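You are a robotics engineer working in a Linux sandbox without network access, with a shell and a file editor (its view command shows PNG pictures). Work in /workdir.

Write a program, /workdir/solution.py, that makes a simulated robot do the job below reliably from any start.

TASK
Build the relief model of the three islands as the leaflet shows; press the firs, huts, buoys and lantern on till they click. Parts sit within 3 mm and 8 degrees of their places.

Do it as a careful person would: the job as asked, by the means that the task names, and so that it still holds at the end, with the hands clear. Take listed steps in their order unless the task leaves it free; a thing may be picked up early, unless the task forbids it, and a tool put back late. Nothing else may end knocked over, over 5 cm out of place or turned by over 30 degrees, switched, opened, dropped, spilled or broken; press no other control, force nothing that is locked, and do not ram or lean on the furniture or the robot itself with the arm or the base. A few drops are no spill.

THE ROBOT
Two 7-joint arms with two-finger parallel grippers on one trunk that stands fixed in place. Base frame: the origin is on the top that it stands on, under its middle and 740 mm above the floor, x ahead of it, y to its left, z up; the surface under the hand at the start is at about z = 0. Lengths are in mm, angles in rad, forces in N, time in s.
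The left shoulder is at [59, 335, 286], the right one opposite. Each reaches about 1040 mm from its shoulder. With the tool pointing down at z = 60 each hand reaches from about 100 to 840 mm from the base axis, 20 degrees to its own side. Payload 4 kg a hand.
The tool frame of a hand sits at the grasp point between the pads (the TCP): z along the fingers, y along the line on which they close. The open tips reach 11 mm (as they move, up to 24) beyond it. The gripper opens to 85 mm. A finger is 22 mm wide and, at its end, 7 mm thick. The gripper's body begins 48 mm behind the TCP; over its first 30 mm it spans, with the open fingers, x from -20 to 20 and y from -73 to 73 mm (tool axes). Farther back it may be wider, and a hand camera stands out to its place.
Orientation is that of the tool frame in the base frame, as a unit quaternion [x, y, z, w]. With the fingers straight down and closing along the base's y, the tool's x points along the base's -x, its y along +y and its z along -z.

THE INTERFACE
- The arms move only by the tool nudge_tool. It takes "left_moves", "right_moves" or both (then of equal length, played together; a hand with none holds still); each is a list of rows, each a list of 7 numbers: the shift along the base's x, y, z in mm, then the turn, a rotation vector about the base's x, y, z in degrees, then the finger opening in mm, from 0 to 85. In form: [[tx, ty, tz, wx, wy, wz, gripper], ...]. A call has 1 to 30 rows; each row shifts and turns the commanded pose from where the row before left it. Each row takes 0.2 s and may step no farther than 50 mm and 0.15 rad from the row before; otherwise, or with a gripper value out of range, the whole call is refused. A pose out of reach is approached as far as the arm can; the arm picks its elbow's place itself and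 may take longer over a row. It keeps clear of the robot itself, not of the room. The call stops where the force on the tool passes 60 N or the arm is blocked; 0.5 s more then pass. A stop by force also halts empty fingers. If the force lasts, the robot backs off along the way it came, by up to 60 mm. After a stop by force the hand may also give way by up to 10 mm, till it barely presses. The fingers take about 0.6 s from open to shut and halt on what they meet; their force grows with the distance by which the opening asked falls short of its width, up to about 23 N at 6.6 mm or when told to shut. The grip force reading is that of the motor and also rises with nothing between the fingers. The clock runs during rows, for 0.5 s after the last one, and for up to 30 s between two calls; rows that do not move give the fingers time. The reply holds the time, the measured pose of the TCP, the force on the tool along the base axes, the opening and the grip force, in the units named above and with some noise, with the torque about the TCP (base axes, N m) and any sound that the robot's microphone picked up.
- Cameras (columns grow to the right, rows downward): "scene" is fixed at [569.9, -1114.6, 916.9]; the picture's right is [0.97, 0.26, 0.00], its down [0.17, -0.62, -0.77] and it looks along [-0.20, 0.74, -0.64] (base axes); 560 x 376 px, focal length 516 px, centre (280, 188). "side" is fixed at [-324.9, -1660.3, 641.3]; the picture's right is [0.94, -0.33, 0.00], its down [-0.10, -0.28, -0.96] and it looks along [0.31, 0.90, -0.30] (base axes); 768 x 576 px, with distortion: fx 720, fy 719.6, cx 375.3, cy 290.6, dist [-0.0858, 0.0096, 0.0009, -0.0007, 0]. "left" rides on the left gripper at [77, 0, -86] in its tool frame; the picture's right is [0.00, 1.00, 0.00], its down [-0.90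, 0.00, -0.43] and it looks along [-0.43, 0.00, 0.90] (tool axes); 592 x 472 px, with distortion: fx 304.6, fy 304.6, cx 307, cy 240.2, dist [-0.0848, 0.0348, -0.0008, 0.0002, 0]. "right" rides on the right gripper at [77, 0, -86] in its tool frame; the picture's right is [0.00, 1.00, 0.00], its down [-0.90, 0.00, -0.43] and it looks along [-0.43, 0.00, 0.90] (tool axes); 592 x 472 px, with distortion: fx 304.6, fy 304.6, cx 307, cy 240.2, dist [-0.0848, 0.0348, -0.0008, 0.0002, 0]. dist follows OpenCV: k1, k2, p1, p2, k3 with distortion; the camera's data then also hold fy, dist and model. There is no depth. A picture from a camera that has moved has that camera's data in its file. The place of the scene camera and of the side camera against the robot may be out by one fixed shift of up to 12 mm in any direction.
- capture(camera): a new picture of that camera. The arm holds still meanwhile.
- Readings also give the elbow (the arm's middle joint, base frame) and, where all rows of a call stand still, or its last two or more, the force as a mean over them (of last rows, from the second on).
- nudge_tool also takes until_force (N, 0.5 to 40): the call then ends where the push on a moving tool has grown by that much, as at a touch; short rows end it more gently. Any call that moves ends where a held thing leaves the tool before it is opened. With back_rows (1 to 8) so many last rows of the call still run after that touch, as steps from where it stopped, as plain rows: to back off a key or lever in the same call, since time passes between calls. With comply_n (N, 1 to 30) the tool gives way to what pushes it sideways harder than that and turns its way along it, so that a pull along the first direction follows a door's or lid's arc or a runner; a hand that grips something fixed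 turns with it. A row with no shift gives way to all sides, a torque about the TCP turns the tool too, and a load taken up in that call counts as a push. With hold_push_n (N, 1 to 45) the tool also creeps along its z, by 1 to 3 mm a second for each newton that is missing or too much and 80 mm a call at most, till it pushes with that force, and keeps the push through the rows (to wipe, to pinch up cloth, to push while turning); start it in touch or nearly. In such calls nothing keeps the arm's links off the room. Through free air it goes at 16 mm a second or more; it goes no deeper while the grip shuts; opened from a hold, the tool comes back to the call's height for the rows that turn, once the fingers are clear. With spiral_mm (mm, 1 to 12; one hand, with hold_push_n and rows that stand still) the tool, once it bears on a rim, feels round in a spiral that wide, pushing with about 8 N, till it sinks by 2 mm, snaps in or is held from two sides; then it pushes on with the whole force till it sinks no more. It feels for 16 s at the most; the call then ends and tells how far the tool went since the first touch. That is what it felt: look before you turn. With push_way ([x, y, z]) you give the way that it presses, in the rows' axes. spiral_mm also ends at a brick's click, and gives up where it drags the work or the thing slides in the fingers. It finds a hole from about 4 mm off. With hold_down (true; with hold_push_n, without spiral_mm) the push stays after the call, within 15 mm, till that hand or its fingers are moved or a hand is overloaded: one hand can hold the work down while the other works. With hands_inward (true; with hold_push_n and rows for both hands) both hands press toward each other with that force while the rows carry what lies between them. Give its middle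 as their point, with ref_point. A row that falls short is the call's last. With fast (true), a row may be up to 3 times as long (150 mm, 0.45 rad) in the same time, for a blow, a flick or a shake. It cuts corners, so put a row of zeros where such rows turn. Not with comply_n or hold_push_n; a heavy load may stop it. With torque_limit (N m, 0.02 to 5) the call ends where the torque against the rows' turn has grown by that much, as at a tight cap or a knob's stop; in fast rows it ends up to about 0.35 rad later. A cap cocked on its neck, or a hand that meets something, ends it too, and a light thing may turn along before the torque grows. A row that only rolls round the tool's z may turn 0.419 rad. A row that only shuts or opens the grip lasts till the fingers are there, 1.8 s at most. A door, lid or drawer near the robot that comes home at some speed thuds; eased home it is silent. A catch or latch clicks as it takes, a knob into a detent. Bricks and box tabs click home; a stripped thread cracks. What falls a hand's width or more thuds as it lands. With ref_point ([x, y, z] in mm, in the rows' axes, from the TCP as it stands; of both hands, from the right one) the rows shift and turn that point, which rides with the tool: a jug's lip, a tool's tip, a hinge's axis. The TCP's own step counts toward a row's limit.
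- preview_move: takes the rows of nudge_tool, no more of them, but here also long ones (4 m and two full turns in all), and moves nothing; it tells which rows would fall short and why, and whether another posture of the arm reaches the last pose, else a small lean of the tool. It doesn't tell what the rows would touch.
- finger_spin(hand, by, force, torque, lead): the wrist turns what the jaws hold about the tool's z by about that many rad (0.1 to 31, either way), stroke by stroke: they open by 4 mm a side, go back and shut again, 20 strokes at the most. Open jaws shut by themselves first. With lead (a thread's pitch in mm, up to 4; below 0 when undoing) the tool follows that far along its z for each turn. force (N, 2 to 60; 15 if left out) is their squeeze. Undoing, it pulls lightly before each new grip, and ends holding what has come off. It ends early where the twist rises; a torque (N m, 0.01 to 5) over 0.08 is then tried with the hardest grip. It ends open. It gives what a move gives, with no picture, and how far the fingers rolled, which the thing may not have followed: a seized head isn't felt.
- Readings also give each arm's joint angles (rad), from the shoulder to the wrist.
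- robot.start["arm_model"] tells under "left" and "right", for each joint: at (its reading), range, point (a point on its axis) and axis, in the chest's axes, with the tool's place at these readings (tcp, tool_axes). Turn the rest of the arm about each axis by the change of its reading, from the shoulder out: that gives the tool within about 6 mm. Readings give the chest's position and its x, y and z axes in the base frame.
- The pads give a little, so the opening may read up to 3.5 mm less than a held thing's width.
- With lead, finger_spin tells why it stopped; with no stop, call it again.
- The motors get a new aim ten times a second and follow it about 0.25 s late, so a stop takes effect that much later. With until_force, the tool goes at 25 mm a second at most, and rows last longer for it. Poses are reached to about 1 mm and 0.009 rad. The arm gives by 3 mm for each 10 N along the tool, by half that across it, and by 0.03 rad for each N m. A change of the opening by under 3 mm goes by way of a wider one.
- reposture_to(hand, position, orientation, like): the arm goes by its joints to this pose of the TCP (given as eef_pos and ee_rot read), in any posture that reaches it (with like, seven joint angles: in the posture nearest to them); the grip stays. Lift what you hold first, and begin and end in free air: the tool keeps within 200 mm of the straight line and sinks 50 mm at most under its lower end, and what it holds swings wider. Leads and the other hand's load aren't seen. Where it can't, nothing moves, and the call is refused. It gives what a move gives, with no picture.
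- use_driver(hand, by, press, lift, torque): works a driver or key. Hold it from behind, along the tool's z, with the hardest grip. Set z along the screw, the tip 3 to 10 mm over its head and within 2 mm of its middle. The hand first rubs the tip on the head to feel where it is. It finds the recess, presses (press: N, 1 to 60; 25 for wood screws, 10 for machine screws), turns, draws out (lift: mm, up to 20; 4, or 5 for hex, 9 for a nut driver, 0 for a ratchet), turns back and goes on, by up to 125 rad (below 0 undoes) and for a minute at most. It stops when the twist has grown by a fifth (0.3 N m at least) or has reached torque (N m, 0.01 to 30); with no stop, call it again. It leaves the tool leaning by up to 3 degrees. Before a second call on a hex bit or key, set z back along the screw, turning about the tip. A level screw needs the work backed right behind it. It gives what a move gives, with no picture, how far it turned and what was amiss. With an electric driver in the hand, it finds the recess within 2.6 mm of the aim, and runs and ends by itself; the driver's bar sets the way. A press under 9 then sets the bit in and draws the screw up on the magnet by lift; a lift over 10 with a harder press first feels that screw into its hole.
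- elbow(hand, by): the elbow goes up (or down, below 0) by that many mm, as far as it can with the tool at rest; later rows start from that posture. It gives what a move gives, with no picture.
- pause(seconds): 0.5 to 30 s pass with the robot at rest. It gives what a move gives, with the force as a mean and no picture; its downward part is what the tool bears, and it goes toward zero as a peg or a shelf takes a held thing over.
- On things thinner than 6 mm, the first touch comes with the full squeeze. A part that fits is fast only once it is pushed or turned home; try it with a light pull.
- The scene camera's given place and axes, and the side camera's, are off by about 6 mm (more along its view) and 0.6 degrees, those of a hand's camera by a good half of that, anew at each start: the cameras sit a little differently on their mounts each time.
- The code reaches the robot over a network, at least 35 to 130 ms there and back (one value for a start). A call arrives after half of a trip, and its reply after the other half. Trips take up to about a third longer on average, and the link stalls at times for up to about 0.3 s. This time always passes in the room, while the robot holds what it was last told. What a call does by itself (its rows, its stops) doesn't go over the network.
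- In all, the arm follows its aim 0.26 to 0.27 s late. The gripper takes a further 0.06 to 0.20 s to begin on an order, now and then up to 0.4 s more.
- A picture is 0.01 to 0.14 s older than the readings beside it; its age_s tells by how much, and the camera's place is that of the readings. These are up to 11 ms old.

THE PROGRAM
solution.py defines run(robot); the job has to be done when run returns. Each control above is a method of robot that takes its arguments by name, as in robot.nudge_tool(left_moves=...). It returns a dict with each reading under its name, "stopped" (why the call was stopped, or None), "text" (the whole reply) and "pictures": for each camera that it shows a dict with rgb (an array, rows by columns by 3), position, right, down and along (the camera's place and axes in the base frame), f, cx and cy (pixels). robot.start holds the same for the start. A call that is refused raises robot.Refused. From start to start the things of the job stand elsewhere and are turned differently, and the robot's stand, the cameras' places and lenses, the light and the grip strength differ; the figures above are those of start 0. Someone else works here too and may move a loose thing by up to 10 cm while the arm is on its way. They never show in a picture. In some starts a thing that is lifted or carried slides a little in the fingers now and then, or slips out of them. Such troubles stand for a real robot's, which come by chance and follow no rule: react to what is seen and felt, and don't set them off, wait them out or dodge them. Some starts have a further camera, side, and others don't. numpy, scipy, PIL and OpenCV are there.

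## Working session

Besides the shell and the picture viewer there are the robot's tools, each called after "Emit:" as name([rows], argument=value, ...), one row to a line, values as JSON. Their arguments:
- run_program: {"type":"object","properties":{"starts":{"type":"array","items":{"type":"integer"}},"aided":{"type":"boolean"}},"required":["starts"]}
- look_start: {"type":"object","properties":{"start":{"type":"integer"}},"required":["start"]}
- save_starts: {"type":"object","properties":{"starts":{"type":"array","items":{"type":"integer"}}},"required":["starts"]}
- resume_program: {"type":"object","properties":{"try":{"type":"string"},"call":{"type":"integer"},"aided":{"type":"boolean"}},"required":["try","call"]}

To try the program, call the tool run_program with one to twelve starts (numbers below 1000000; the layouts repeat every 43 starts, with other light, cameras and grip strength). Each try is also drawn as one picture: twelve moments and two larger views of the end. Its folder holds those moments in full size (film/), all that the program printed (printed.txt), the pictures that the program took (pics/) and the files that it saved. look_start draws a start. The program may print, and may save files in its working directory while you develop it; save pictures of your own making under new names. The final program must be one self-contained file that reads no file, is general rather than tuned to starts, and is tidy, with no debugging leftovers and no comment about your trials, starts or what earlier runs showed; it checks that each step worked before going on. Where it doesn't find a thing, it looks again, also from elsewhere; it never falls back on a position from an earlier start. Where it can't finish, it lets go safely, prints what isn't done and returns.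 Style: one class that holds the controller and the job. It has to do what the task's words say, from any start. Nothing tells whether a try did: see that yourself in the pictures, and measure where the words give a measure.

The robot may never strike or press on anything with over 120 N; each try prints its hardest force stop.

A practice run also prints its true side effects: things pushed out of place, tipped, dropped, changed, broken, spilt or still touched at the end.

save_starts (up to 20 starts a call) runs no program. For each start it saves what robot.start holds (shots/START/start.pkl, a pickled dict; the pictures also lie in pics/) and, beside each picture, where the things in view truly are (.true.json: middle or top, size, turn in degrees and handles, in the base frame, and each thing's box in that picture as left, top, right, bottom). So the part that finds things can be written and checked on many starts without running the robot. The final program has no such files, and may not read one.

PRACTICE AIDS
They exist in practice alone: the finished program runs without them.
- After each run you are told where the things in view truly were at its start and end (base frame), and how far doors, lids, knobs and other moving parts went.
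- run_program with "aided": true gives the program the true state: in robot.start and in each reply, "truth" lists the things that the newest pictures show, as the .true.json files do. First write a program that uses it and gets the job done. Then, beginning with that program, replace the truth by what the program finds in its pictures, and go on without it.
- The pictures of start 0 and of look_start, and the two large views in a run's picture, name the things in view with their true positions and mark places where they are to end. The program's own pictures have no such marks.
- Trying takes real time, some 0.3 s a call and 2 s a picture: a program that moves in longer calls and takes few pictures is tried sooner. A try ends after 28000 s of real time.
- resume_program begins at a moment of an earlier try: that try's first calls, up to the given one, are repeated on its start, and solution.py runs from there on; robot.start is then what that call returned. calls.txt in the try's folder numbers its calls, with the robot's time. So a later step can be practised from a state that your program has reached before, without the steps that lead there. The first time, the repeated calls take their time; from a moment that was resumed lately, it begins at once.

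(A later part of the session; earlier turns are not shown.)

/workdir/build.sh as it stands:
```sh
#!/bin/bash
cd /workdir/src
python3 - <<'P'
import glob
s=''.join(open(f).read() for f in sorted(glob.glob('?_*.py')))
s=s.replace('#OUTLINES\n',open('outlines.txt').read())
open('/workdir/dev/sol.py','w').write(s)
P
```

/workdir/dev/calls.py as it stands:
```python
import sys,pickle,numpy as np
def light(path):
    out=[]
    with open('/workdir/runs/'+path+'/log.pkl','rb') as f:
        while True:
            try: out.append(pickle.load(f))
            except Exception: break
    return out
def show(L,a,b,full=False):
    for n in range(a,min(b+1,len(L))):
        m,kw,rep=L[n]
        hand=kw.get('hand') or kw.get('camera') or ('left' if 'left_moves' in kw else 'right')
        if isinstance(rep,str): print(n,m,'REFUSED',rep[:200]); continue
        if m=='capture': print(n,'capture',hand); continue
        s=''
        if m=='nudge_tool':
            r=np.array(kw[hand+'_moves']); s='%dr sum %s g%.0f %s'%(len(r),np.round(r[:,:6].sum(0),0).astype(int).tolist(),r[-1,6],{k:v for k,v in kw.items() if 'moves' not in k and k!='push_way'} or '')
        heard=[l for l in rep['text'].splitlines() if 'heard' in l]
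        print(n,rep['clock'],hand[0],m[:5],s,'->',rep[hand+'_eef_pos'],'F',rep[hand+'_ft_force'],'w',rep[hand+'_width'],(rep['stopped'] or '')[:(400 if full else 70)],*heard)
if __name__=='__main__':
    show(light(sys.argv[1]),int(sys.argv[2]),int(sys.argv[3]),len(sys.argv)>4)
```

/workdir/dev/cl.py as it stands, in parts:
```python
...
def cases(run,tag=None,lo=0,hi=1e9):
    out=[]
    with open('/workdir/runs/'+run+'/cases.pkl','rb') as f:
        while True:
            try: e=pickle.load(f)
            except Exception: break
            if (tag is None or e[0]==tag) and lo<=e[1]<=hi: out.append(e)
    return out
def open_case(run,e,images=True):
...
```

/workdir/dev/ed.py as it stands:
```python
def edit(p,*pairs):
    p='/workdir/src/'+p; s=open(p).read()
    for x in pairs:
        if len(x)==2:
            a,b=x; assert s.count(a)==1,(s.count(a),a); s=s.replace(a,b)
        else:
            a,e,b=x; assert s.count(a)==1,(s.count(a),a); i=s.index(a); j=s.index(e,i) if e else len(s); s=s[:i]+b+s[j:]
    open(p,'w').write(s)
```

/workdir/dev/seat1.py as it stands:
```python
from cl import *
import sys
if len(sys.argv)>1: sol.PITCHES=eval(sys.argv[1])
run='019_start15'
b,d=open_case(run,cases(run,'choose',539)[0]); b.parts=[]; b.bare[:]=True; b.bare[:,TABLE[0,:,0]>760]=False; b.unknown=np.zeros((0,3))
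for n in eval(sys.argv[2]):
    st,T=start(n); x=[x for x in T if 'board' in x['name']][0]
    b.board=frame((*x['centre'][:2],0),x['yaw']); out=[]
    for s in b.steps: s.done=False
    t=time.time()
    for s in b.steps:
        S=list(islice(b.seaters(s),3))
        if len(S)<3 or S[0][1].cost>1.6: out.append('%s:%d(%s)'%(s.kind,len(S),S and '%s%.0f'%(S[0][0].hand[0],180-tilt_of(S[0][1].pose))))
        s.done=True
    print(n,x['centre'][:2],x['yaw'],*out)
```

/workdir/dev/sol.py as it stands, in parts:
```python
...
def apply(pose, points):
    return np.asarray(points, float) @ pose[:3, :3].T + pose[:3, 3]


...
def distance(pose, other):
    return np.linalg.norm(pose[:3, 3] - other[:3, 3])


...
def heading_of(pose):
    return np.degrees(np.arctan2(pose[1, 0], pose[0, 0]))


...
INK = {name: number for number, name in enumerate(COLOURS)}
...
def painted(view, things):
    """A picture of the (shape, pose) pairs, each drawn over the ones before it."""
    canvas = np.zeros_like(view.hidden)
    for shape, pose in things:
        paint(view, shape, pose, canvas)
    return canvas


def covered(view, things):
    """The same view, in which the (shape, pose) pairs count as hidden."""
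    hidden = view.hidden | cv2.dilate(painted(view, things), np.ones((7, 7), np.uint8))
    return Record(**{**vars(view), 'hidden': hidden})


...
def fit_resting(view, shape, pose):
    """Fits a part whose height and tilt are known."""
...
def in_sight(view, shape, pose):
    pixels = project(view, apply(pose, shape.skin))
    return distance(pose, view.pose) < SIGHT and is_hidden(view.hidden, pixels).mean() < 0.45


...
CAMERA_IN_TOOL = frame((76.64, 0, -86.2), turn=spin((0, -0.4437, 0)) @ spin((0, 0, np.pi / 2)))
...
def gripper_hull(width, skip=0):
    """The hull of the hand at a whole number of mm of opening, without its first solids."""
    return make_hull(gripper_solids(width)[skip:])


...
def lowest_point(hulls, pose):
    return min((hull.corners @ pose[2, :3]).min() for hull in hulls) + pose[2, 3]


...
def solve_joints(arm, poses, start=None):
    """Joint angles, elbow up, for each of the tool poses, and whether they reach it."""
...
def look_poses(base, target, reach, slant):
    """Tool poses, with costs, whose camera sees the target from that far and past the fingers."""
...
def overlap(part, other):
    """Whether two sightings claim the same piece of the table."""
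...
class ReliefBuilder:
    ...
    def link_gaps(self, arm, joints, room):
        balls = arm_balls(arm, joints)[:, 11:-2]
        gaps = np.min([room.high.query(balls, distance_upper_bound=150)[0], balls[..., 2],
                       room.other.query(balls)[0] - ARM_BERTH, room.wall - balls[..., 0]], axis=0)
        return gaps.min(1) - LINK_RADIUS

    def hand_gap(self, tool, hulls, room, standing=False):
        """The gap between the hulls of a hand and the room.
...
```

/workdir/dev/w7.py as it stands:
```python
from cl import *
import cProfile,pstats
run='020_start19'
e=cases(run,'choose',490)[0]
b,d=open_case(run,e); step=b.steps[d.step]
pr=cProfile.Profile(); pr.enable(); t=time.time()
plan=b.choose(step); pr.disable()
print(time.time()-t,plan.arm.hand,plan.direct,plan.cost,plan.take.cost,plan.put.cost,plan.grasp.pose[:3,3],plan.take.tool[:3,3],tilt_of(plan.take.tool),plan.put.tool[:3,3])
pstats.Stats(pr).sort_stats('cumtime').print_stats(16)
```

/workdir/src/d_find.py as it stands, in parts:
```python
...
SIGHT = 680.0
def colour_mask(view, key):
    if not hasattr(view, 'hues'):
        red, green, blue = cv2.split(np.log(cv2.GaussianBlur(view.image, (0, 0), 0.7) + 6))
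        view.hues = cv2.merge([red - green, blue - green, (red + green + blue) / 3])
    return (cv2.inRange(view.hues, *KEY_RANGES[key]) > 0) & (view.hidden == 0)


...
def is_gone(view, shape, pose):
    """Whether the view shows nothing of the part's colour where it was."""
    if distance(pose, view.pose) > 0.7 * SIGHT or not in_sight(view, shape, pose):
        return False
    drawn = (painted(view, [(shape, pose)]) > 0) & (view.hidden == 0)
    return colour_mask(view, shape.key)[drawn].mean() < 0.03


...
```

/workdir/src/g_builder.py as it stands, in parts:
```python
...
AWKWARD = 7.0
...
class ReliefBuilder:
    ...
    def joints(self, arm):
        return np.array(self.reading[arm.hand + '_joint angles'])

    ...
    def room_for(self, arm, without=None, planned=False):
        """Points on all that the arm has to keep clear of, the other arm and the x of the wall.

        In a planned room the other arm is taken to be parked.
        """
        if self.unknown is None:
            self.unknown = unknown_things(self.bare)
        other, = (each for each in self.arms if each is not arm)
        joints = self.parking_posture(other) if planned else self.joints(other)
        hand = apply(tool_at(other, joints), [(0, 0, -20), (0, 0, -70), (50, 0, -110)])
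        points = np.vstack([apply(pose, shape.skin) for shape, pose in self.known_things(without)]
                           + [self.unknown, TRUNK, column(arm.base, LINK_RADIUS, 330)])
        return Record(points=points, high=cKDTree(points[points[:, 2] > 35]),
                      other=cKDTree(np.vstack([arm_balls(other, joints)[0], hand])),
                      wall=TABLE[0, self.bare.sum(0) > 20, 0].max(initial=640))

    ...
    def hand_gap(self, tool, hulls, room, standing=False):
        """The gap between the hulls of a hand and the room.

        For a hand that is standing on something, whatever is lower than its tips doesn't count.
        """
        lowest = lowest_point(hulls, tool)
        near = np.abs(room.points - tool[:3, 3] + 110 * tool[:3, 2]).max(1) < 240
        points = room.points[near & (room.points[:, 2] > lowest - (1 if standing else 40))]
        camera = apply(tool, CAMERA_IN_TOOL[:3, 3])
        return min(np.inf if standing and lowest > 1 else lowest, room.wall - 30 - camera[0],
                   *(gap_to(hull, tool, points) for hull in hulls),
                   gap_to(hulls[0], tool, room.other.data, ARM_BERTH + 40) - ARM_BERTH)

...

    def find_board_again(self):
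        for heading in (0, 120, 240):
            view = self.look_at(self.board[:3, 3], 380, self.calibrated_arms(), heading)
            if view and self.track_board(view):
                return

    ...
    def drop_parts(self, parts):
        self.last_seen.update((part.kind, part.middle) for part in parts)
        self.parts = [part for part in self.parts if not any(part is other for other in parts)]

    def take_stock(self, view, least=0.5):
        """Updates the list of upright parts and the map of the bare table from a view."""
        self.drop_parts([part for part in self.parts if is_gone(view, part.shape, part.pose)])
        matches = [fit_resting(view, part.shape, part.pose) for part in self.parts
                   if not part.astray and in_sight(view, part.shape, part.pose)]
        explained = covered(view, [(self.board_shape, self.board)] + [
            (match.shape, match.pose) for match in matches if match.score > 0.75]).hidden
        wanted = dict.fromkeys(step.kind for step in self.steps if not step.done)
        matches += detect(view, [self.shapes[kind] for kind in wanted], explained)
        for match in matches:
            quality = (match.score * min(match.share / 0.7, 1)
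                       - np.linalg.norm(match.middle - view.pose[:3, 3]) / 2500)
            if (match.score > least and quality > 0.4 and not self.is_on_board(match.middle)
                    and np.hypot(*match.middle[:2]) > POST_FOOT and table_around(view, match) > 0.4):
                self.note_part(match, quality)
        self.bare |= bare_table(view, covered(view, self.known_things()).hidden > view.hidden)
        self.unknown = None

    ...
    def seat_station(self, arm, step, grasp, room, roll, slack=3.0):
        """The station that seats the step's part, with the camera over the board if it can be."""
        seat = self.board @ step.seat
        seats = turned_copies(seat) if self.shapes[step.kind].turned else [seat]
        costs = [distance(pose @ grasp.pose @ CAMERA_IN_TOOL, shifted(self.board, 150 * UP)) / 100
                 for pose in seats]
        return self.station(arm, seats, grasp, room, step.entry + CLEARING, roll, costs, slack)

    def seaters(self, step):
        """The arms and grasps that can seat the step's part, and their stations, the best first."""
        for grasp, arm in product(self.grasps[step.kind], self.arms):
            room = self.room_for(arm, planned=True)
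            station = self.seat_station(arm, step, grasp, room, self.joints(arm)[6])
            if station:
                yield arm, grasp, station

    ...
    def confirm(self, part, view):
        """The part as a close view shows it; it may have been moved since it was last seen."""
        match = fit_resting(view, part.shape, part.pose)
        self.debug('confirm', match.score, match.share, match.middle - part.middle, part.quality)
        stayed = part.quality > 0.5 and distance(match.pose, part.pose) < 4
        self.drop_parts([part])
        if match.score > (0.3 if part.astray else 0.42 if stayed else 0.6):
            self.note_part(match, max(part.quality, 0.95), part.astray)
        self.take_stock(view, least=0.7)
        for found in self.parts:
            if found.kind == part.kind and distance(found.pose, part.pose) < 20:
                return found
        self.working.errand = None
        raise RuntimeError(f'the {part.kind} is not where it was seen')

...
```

View /workdir/view/a.png

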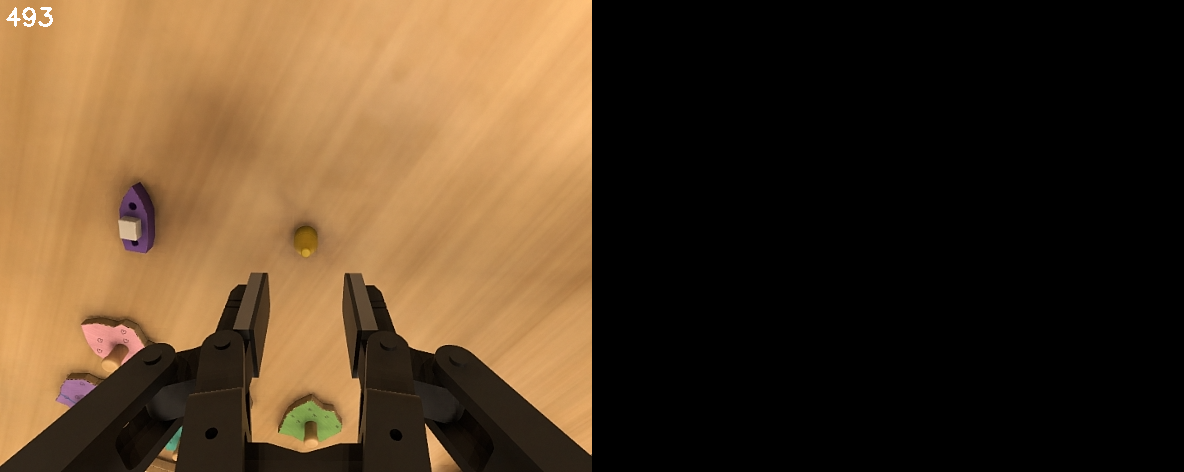

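```bash
cd /workdir/dev; python3 - <<'E'
from ed import edit
edit('g_builder.py',
('''        matches = [fit_resting(view, part.shape, part.pose) for part in self.parts
                   if not part.astray and in_sight(view, part.shape, part.pose)]
''','''        listed = [part for part in self.parts
                  if not part.astray and in_sight(view, part.shape, part.pose)]
        matches = [fit_resting(view, part.shape, part.pose) for part in listed]
        self.drop_parts([part for part, match in zip(listed, matches)
                         if match.score > 0.7 and not overlap(part, match)])
'''),
('''        for found in self.parts:
            if found.kind''','''        for found in sorted(self.parts, key=lambda found: -found.quality):
            if found.kind'''),
('''        return Record(points=points, high=cKDTree(points[points[:, 2] > 35]),
''','''        return Record(by_y=points[points[:, 1].argsort()].T.copy(),
                      high=cKDTree(points[points[:, 2] > 35]),
'''),
('''        lowest = lowest_point(hulls, tool)
        near =''','        camera = apply(tool, CAMERA_IN_TOOL','''        corners = apply(tool, np.vstack([hull.corners for hull in hulls]))
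        (back, right, lowest), (front, left, _) = corners.min(0), corners.max(0)
        x, _, z = strip = room.by_y[:, slice(*room.by_y[1].searchsorted((right - 40, left + 40)))]
        points = strip.T[(x > back - 40) & (x < front + 40) & (z > lowest - (1 if standing else 40))]
'''),
('''        for grasp, arm in product(self.grasps[step.kind], self.arms):
            room = self.room_for(arm, planned=True)
            station = self.seat_station(arm, step, grasp, room, self.joints(arm)[6])
''','''        rooms = [(arm, self.room_for(arm, planned=True)) for arm in self.arms
                 if arm.calibrated or arm.reluctance < AWKWARD]
        for grasp, (arm, room) in product(self.grasps[step.kind], rooms):
            station = self.seat_station(arm, step, grasp, room, self.joints(arm)[6])
'''))
E
grep -n "room.points" ../src/*.py; ../build.sh; timeout 550 python3 w7.py | cut -c1-150; sed -n '/STEP lantern/,/STEP fir/p' ../runs/020_start23/trace.txt | head -12 | cut -c1-150
```

```text
29.125806093215942 right False 3.4767748185104916 2.6402603727397183 0.43651247916140495 [ 8.29 -5.59 26.59] [ 358.8  -176.04   26.59] 179.99989784285
         11785209 function calls (11735541 primitive calls) in 29.126 seconds

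   Ordered by: cumulative time
   List reduced from 312 to 16 due to restriction <16>

   ncalls  tottime  percall  cumtime  percall filename:lineno(function)
        1    0.000    0.000   29.126   29.126 /workdir/dev/sol.py:1854(choose)
        1    0.007    0.007   27.930   27.930 /workdir/dev/sol.py:1843(plan_relay)
      381    0.160    0.000   19.118    0.050 /workdir/dev/sol.py:1733(station)
        3    0.012    0.004   19.017    6.339 /workdir/dev/sol.py:1822(plan)
      385    0.069    0.000   11.969    0.031 /workdir/dev/sol.py:1721(reachable)
      380    1.097    0.003   10.659    0.028 /workdir/dev/sol.py:956(solve_joints)
        1    0.555    0.555    8.841    8.841 /workdir/dev/sol.py:1116(loose_grasps)
    15692    0.901    0.000    7.751    0.000 /workdir/dev/sol.py:1393(hand_gap)
    54364    1.959    0.000    6.805    0.000 /workdir/dev/sol.py:902(gap_to)
     9929    4.046    0.000    5.827    0.001 /workdir/dev/sol.py:928(forward)
    46256    0.033    0.000    4.415    0.000 /workdir/dev/sol.py:1404(<genexpr>)
132330/82702    0.144    0.000    3.588    0.000 {built-in method builtins.min}
    44636    1.389    0.000    3.074    0.000 /workdir/dev/sol.py:1094(pad_seats)
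   767853    3.043    0.000    3.043    0.000 {method 'reduce' of 'numpy.ufunc' objects}
    33412    0.022    0.000    2.983    0.000 /workdir/dev/sol.py:1136(<genexpr>)
    33428    0.842    0.000    2.964    0.000 /workdir/dev/sol.py:1143(releases)


    STEP lantern 1722.80 586
    examine [ 290.  -539.3   18. ] 0.19 1.00 [ 300.4 -572.3    9.9] 164.55
    examine [  80.7 -340.6   18. ] 0.15 1.00 [  81.1 -312.2    8. ] 117.03
    examine [ 332.9 -626.3   18. ] 0.21 1.00 [ 324.5 -639.4   11.3] 162.38
    examine [ 412.  -229.5   18. ] 0.13 1.00 [ 372.5 -208.9   12.1] 164.45
    examine [572.1 -82.7  18. ] 0.69 1.00 [581.6 -77.3   8.6] 143.41
    confirm 0.82 1.00 [ 0.2  0.9 -0. ] 1.00
Setback: the lantern is not where it was seen. 1922.5 631
    examine [578.2 -72.7  18. ] 0.66 1.00 [581.6 -77.1   8.9] 142.27
    confirm 0.83 1.00 [ 0.2  0.6 -0. ] 1.00
Setback: the lantern is not where it was seen. 1979.1 643
    examine [578.3 -72.8  18. ] 0.63 1.00 [581.5 -77.2   8.9] 143.17
```

```bash
cd /workdir/dev; python3 - <<'E'
from ed import edit
edit('d_find.py',
('''    """Whether the view shows nothing of the part's colour where it was."""''','def find_board','''    """Whether the view shows nothing of the part's key colour where it should."""
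    if distance(pose, view.pose) > 0.7 * SIGHT or not in_sight(view, shape, pose):
        return False
    drawn = painted(view, [(shape, pose)]) * (view.hidden == 0)
    return ((drawn == INK[shape.key] + 1).sum() > 0.2 * (drawn > 0).sum()
            and colour_mask(view, shape.key)[drawn > 0].mean() < 0.03)


'''))
edit('g_builder.py',
('''        explained = covered(view, [(self.board_shape, self.board)] + [
            (match.shape, match.pose) for match in matches if match.score > 0.75]).hidden
''','''        sure = [part for part in self.parts if part.astray]
        sure += [match for match in matches if match.score > 0.75]
        explained = covered(view, [(self.board_shape, self.board),
                                   *((each.shape, each.pose) for each in sure)]).hidden
'''))
E
../build.sh; sed -i 's/^if len(sys.argv)>1: sol.PITCHES.*$//; s/eval(sys.argv\[2\])/eval(sys.argv[1])/' seat1.py; (python3 seat1.py "range(0,22)" > a.txt &  python3 seat1.py "range(22,43)" > b.txt; wait); cat a.txt b.txt | cut -c1-220
```

```text
Traceback (most recent call last):
  File "/workdir/dev/seat1.py", line 12, in <module>
    S=list(islice(b.seaters(s),3))
  File "/workdir/dev/sol.py", line 1777, in seaters
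    if arm.calibrated or arm.reluctance < AWKWARD]
                         ^^^^^^^^^^^^^^
AttributeError: 'types.SimpleNamespace' object has no attribute 'reluctance'
Traceback (most recent call last):
  File "/workdir/dev/seat1.py", line 12, in <module>
    S=list(islice(b.seaters(s),3))
  File "/workdir/dev/sol.py", line 1777, in seaters
    if arm.calibrated or arm.reluctance < AWKWARD]
                         ^^^^^^^^^^^^^^
AttributeError: 'types.SimpleNamespace' object has no attribute 'reluctance'
```

```bash
cd /workdir/dev; sed -i 's/^for n in eval/for a in b.arms: a.reluctance=2\nfor n in eval/' seat1.py; (python3 seat1.py "range(0,22)" > a.txt &  python3 seat1.py "range(22,43)" > b.txt; wait); cat a.txt b.txt | cut -c1-220
```

```text
0 [295.0, -132.0] -91.0 purple boat:3(r15)
1 [344.0, -30.0] -91.0 purple boat:3(r15)
2 [345.0, -204.0] -90.0 purple boat:3(r15)
3 [338.0, -226.0] -90.0 purple boat:3(r15)
4 [332.0, -120.0] -90.0 purple boat:3(r15)
5 [322.0, -219.0] -93.0 purple boat:3(r15)
6 [330.0, -104.0] -88.0 purple boat:3(r15)
7 [314.0, -530.0] -93.0 purple boat:3(r15)
8 [336.0, -222.0] -89.0 purple boat:3(r15)
9 [332.0, -20.0] -90.0 purple boat:3(r15)
10 [332.0, -320.0] -90.0 round sand:3(l22) purple boat:3(r15)
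11 [246.0, 63.0] -132.0 purple boat:3(l15)
12 [333.0, -726.0] -92.0 purple boat:3(r15)
13 [305.0, -110.0] -87.0 purple boat:3(r15)
14 [326.0, -106.0] -91.0 purple boat:3(r15)
15 [248.0, -449.0] -90.0 oval sand:3(r37) round sand:3(r37) oval meadow:3(r37) hut:3(r22) purple boat:3(r15)
16 [335.0, 11.0] -90.0 purple boat:3(r15)
17 [332.0, -220.0] -90.0 purple boat:3(r15)
18 [332.0, -620.0] -90.0 purple boat:3(r15)
19 [258.0, -513.0] -165.0 round sand:3(l37) round meadow:3(l30) yellow buoy:2(r37) purple boat:3(r15) orange boat:3(r22)
20 [343.0, -212.0] -90.0 purple boat:3(r15)
21 [328.0, -318.0] -89.0 round sand:3(l22) purple boat:3(r15)
22 [343.0, 97.0] -91.0 purple boat:3(r15)
23 [332.0, -420.0] -90.0 round sand:3(r7) purple boat:3(r15)
24 [271.0, -170.0] -86.0 purple boat:3(r15)
25 [338.0, -26.0] -88.0 purple boat:3(r15)
26 [308.0, -323.0] -90.0 round sand:3(l15) round meadow:3(l15) purple boat:3(r15)
27 [337.0, -23.0] -88.0 purple boat:3(r15)
28 [282.0, 30.0] -90.0 purple boat:3(r15)
29 [315.0, -11.0] -89.0 purple boat:3(r15)
30 [325.0, -311.0] -90.0 round meadow:3(l15) purple boat:3(r15)
31 [269.0, -52.0] 3.0 purple boat:3(r15)
32 [332.0, -120.0] -90.0 purple boat:3(r15)
33 [334.0, 85.0] -90.0 purple boat:3(r15)
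34 [332.0, -420.0] -90.0 round sand:3(r7) purple boat:3(r15)
35 [337.0, 70.0] -89.0 purple boat:3(r15)
36 [323.0, -119.0] -90.0 purple boat:3(r15)
37 [282.0, -270.0] -90.0 round sand:3(l7) purple boat:3(r15)
38 [320.0, -123.0] -92.0 purple boat:3(r15)
39 [332.0, -220.0] -90.0 purple boat:3(r15)
40 [341.0, -223.0] -92.0 purple boat:3(r15)
41 [275.0, 54.0] -90.0 purple boat:3(r15)
42 [332.0, -120.0] -90.0 purple boat:3(r15)
```

```bash
cd /workdir/dev; sed 's/^for a in b.arms: a.reluctance=2/b.arms[0].reluctance=2; b.arms[1].reluctance=20; b.arms[1].calibrated=False/' seat1.py > seat2.py; python3 seat2.py "(10,15,19,21,26,30,37)"; cat > w9.py <<'E'
from cl import *
run='020_start19'
b,d=open_case(run,cases(run,'choose',57)[0]); arm=b.arms[1]; room=b.room_for(arm,planned=True)
for reach in (270,300,330,370):
    costs,poses=zip(*look_poses(arm.base,b.board[:3,3],reach,.2)); J,ok=solve_joints(arm,poses)
    print(reach,[(c,round(heading_of(p)),round(b.hand_gap(p,[gripper_hull(85)],room)),round(b.link_gaps(arm,j,room)[0])) for c,p,j,o in zip(costs,poses,J,ok) if o])
E
python3 w9.py
```

```text
10 [332.0, -320.0] -90.0 round sand:3(r37) purple boat:3(r15) orange boat:3(r22)
15 [248.0, -449.0] -90.0 oval sand:3(r37) round sand:3(r37) oval meadow:3(r37) hut:3(r22) hut:3(r22) red buoy:2(r7) purple boat:3(r15)
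19 [258.0, -513.0] -165.0 round sand:3(r37) round meadow:3(r30) yellow buoy:2(r37) purple boat:3(r15) orange boat:3(r22)
21 [328.0, -318.0] -89.0 round sand:3(r37) purple boat:3(r15) orange boat:3(r22)
26 [308.0, -323.0] -90.0 round sand:3(r37) round meadow:3(r30) purple boat:3(r15) orange boat:2(r22)
30 [325.0, -311.0] -90.0 round sand:3(r37) round meadow:3(r30) purple boat:3(r15) orange boat:3(r22)
37 [282.0, -270.0] -90.0 round sand:3(r37) round meadow:3(r30) yellow buoy:3(r30) red buoy:2(r22) purple boat:3(r15) orange boat:3(r45)
270 [(3.0, -178, 5, 50), (3.0, -152, -7, 49), (3.0, -124, 1, 41), (3.0, -92, 3, 31), (3.0, -58, -12, 18), (3.0, -26, -29, 8), (3.0, 2, -16, 3), (3.0, 28, -27, 4), (3.0, 56, -27, 11), (3.0, 88, 3, 23), (3.0, 122, -5, 35), (3.0, 154, -8, 45), (4.5, -176, -16, 50), (4.5, -155, -18, 51), (4.5, -130, -15, 46), (4.5, -95, -10, 37), (4.5, -54, -19, 26), (4.5, -20, -25, 14), (4.5, 4, -20, 6), (4.5, 25, -22, 5), (4.5, 50, -23, 10), (4.5, 85, -10, 19), (4.5, 126, -5, 32), (4.5, 160, -17, 43)]
300 [(3.0, -178, -5, 44), (3.0, -152, -14, 43), (3.0, -124, -16, 37), (3.0, -92, -1, 29), (3.0, -58, -17, 20), (3.0, -26, -23, 12), (3.0, 2, -11, 9), (3.0, 28, -21, 9), (3.0, 56, -22, 15), (3.0, 88, -1, 23), (3.0, 122, -6, 32), (3.0, 154, -16, 40), (4.5, -176, -18, 49), (4.5, -155, -21, 51), (4.5, -130, -20, 49), (4.5, -95, -9, 43), (4.5, -54, -26, 35), (4.5, -20, -21, 26), (4.5, 4, -14, 19), (4.5, 25, -15, 17), (4.5, 50, -27, 19), (4.5, 85, -14, 26), (4.5, 126, -7, 35), (4.5, 160, -23, 43)]
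330 [(3.0, -178, -11, 38), (3.0, -152, -26, 38), (3.0, -124, -16, 35), (3.0, -92, -6, 30), (3.0, -58, -10, 24), (3.0, -26, -17, 18), (3.0, 2, -5, 15), (3.0, 28, -15, 15), (3.0, 56, -16, 19), (3.0, 88, -6, 24), (3.0, 122, -8, 30), (3.0, 154, -20, 35), (4.5, -176, -22, 53), (4.5, -155, -22, 54), (4.5, -130, -26, 53), (4.5, -95, -13, 49), (4.5, -54, -18, 43), (4.5, -20, -21, 38), (4.5, 4, -8, 34), (4.5, 25, -10, 32), (4.5, 50, -23, 34), (4.5, 85, -13, 38), (4.5, 126, -18, 44), (4.5, 160, -22, 49)]
370 [(3.0, -178, -23, 33), (3.0, -152, -28, 33), (3.0, -124, -22, 32), (3.0, -92, -7, 31), (3.0, -58, -9, 28), (3.0, -26, -12, 27), (3.0, 2, -1, 26), (3.0, 28, -7, 26), (3.0, 56, -20, 27), (3.0, 88, -7, 29), (3.0, 122, -5, 31), (3.0, 154, -28, 32), (4.5, -176, -30, 63), (4.5, -155, -30, 64), (4.5, -130, -15, 64), (4.5, -95, -13, 63), (4.5, -54, -17, 61), (4.5, -20, -13, 59), (4.5, 4, -7, 58), (4.5, 25, 6, 57), (4.5, 50, -21, 57), (4.5, 85, -16, 58), (4.5, 126, -17, 60), (4.5, 160, -12, 62)]
```

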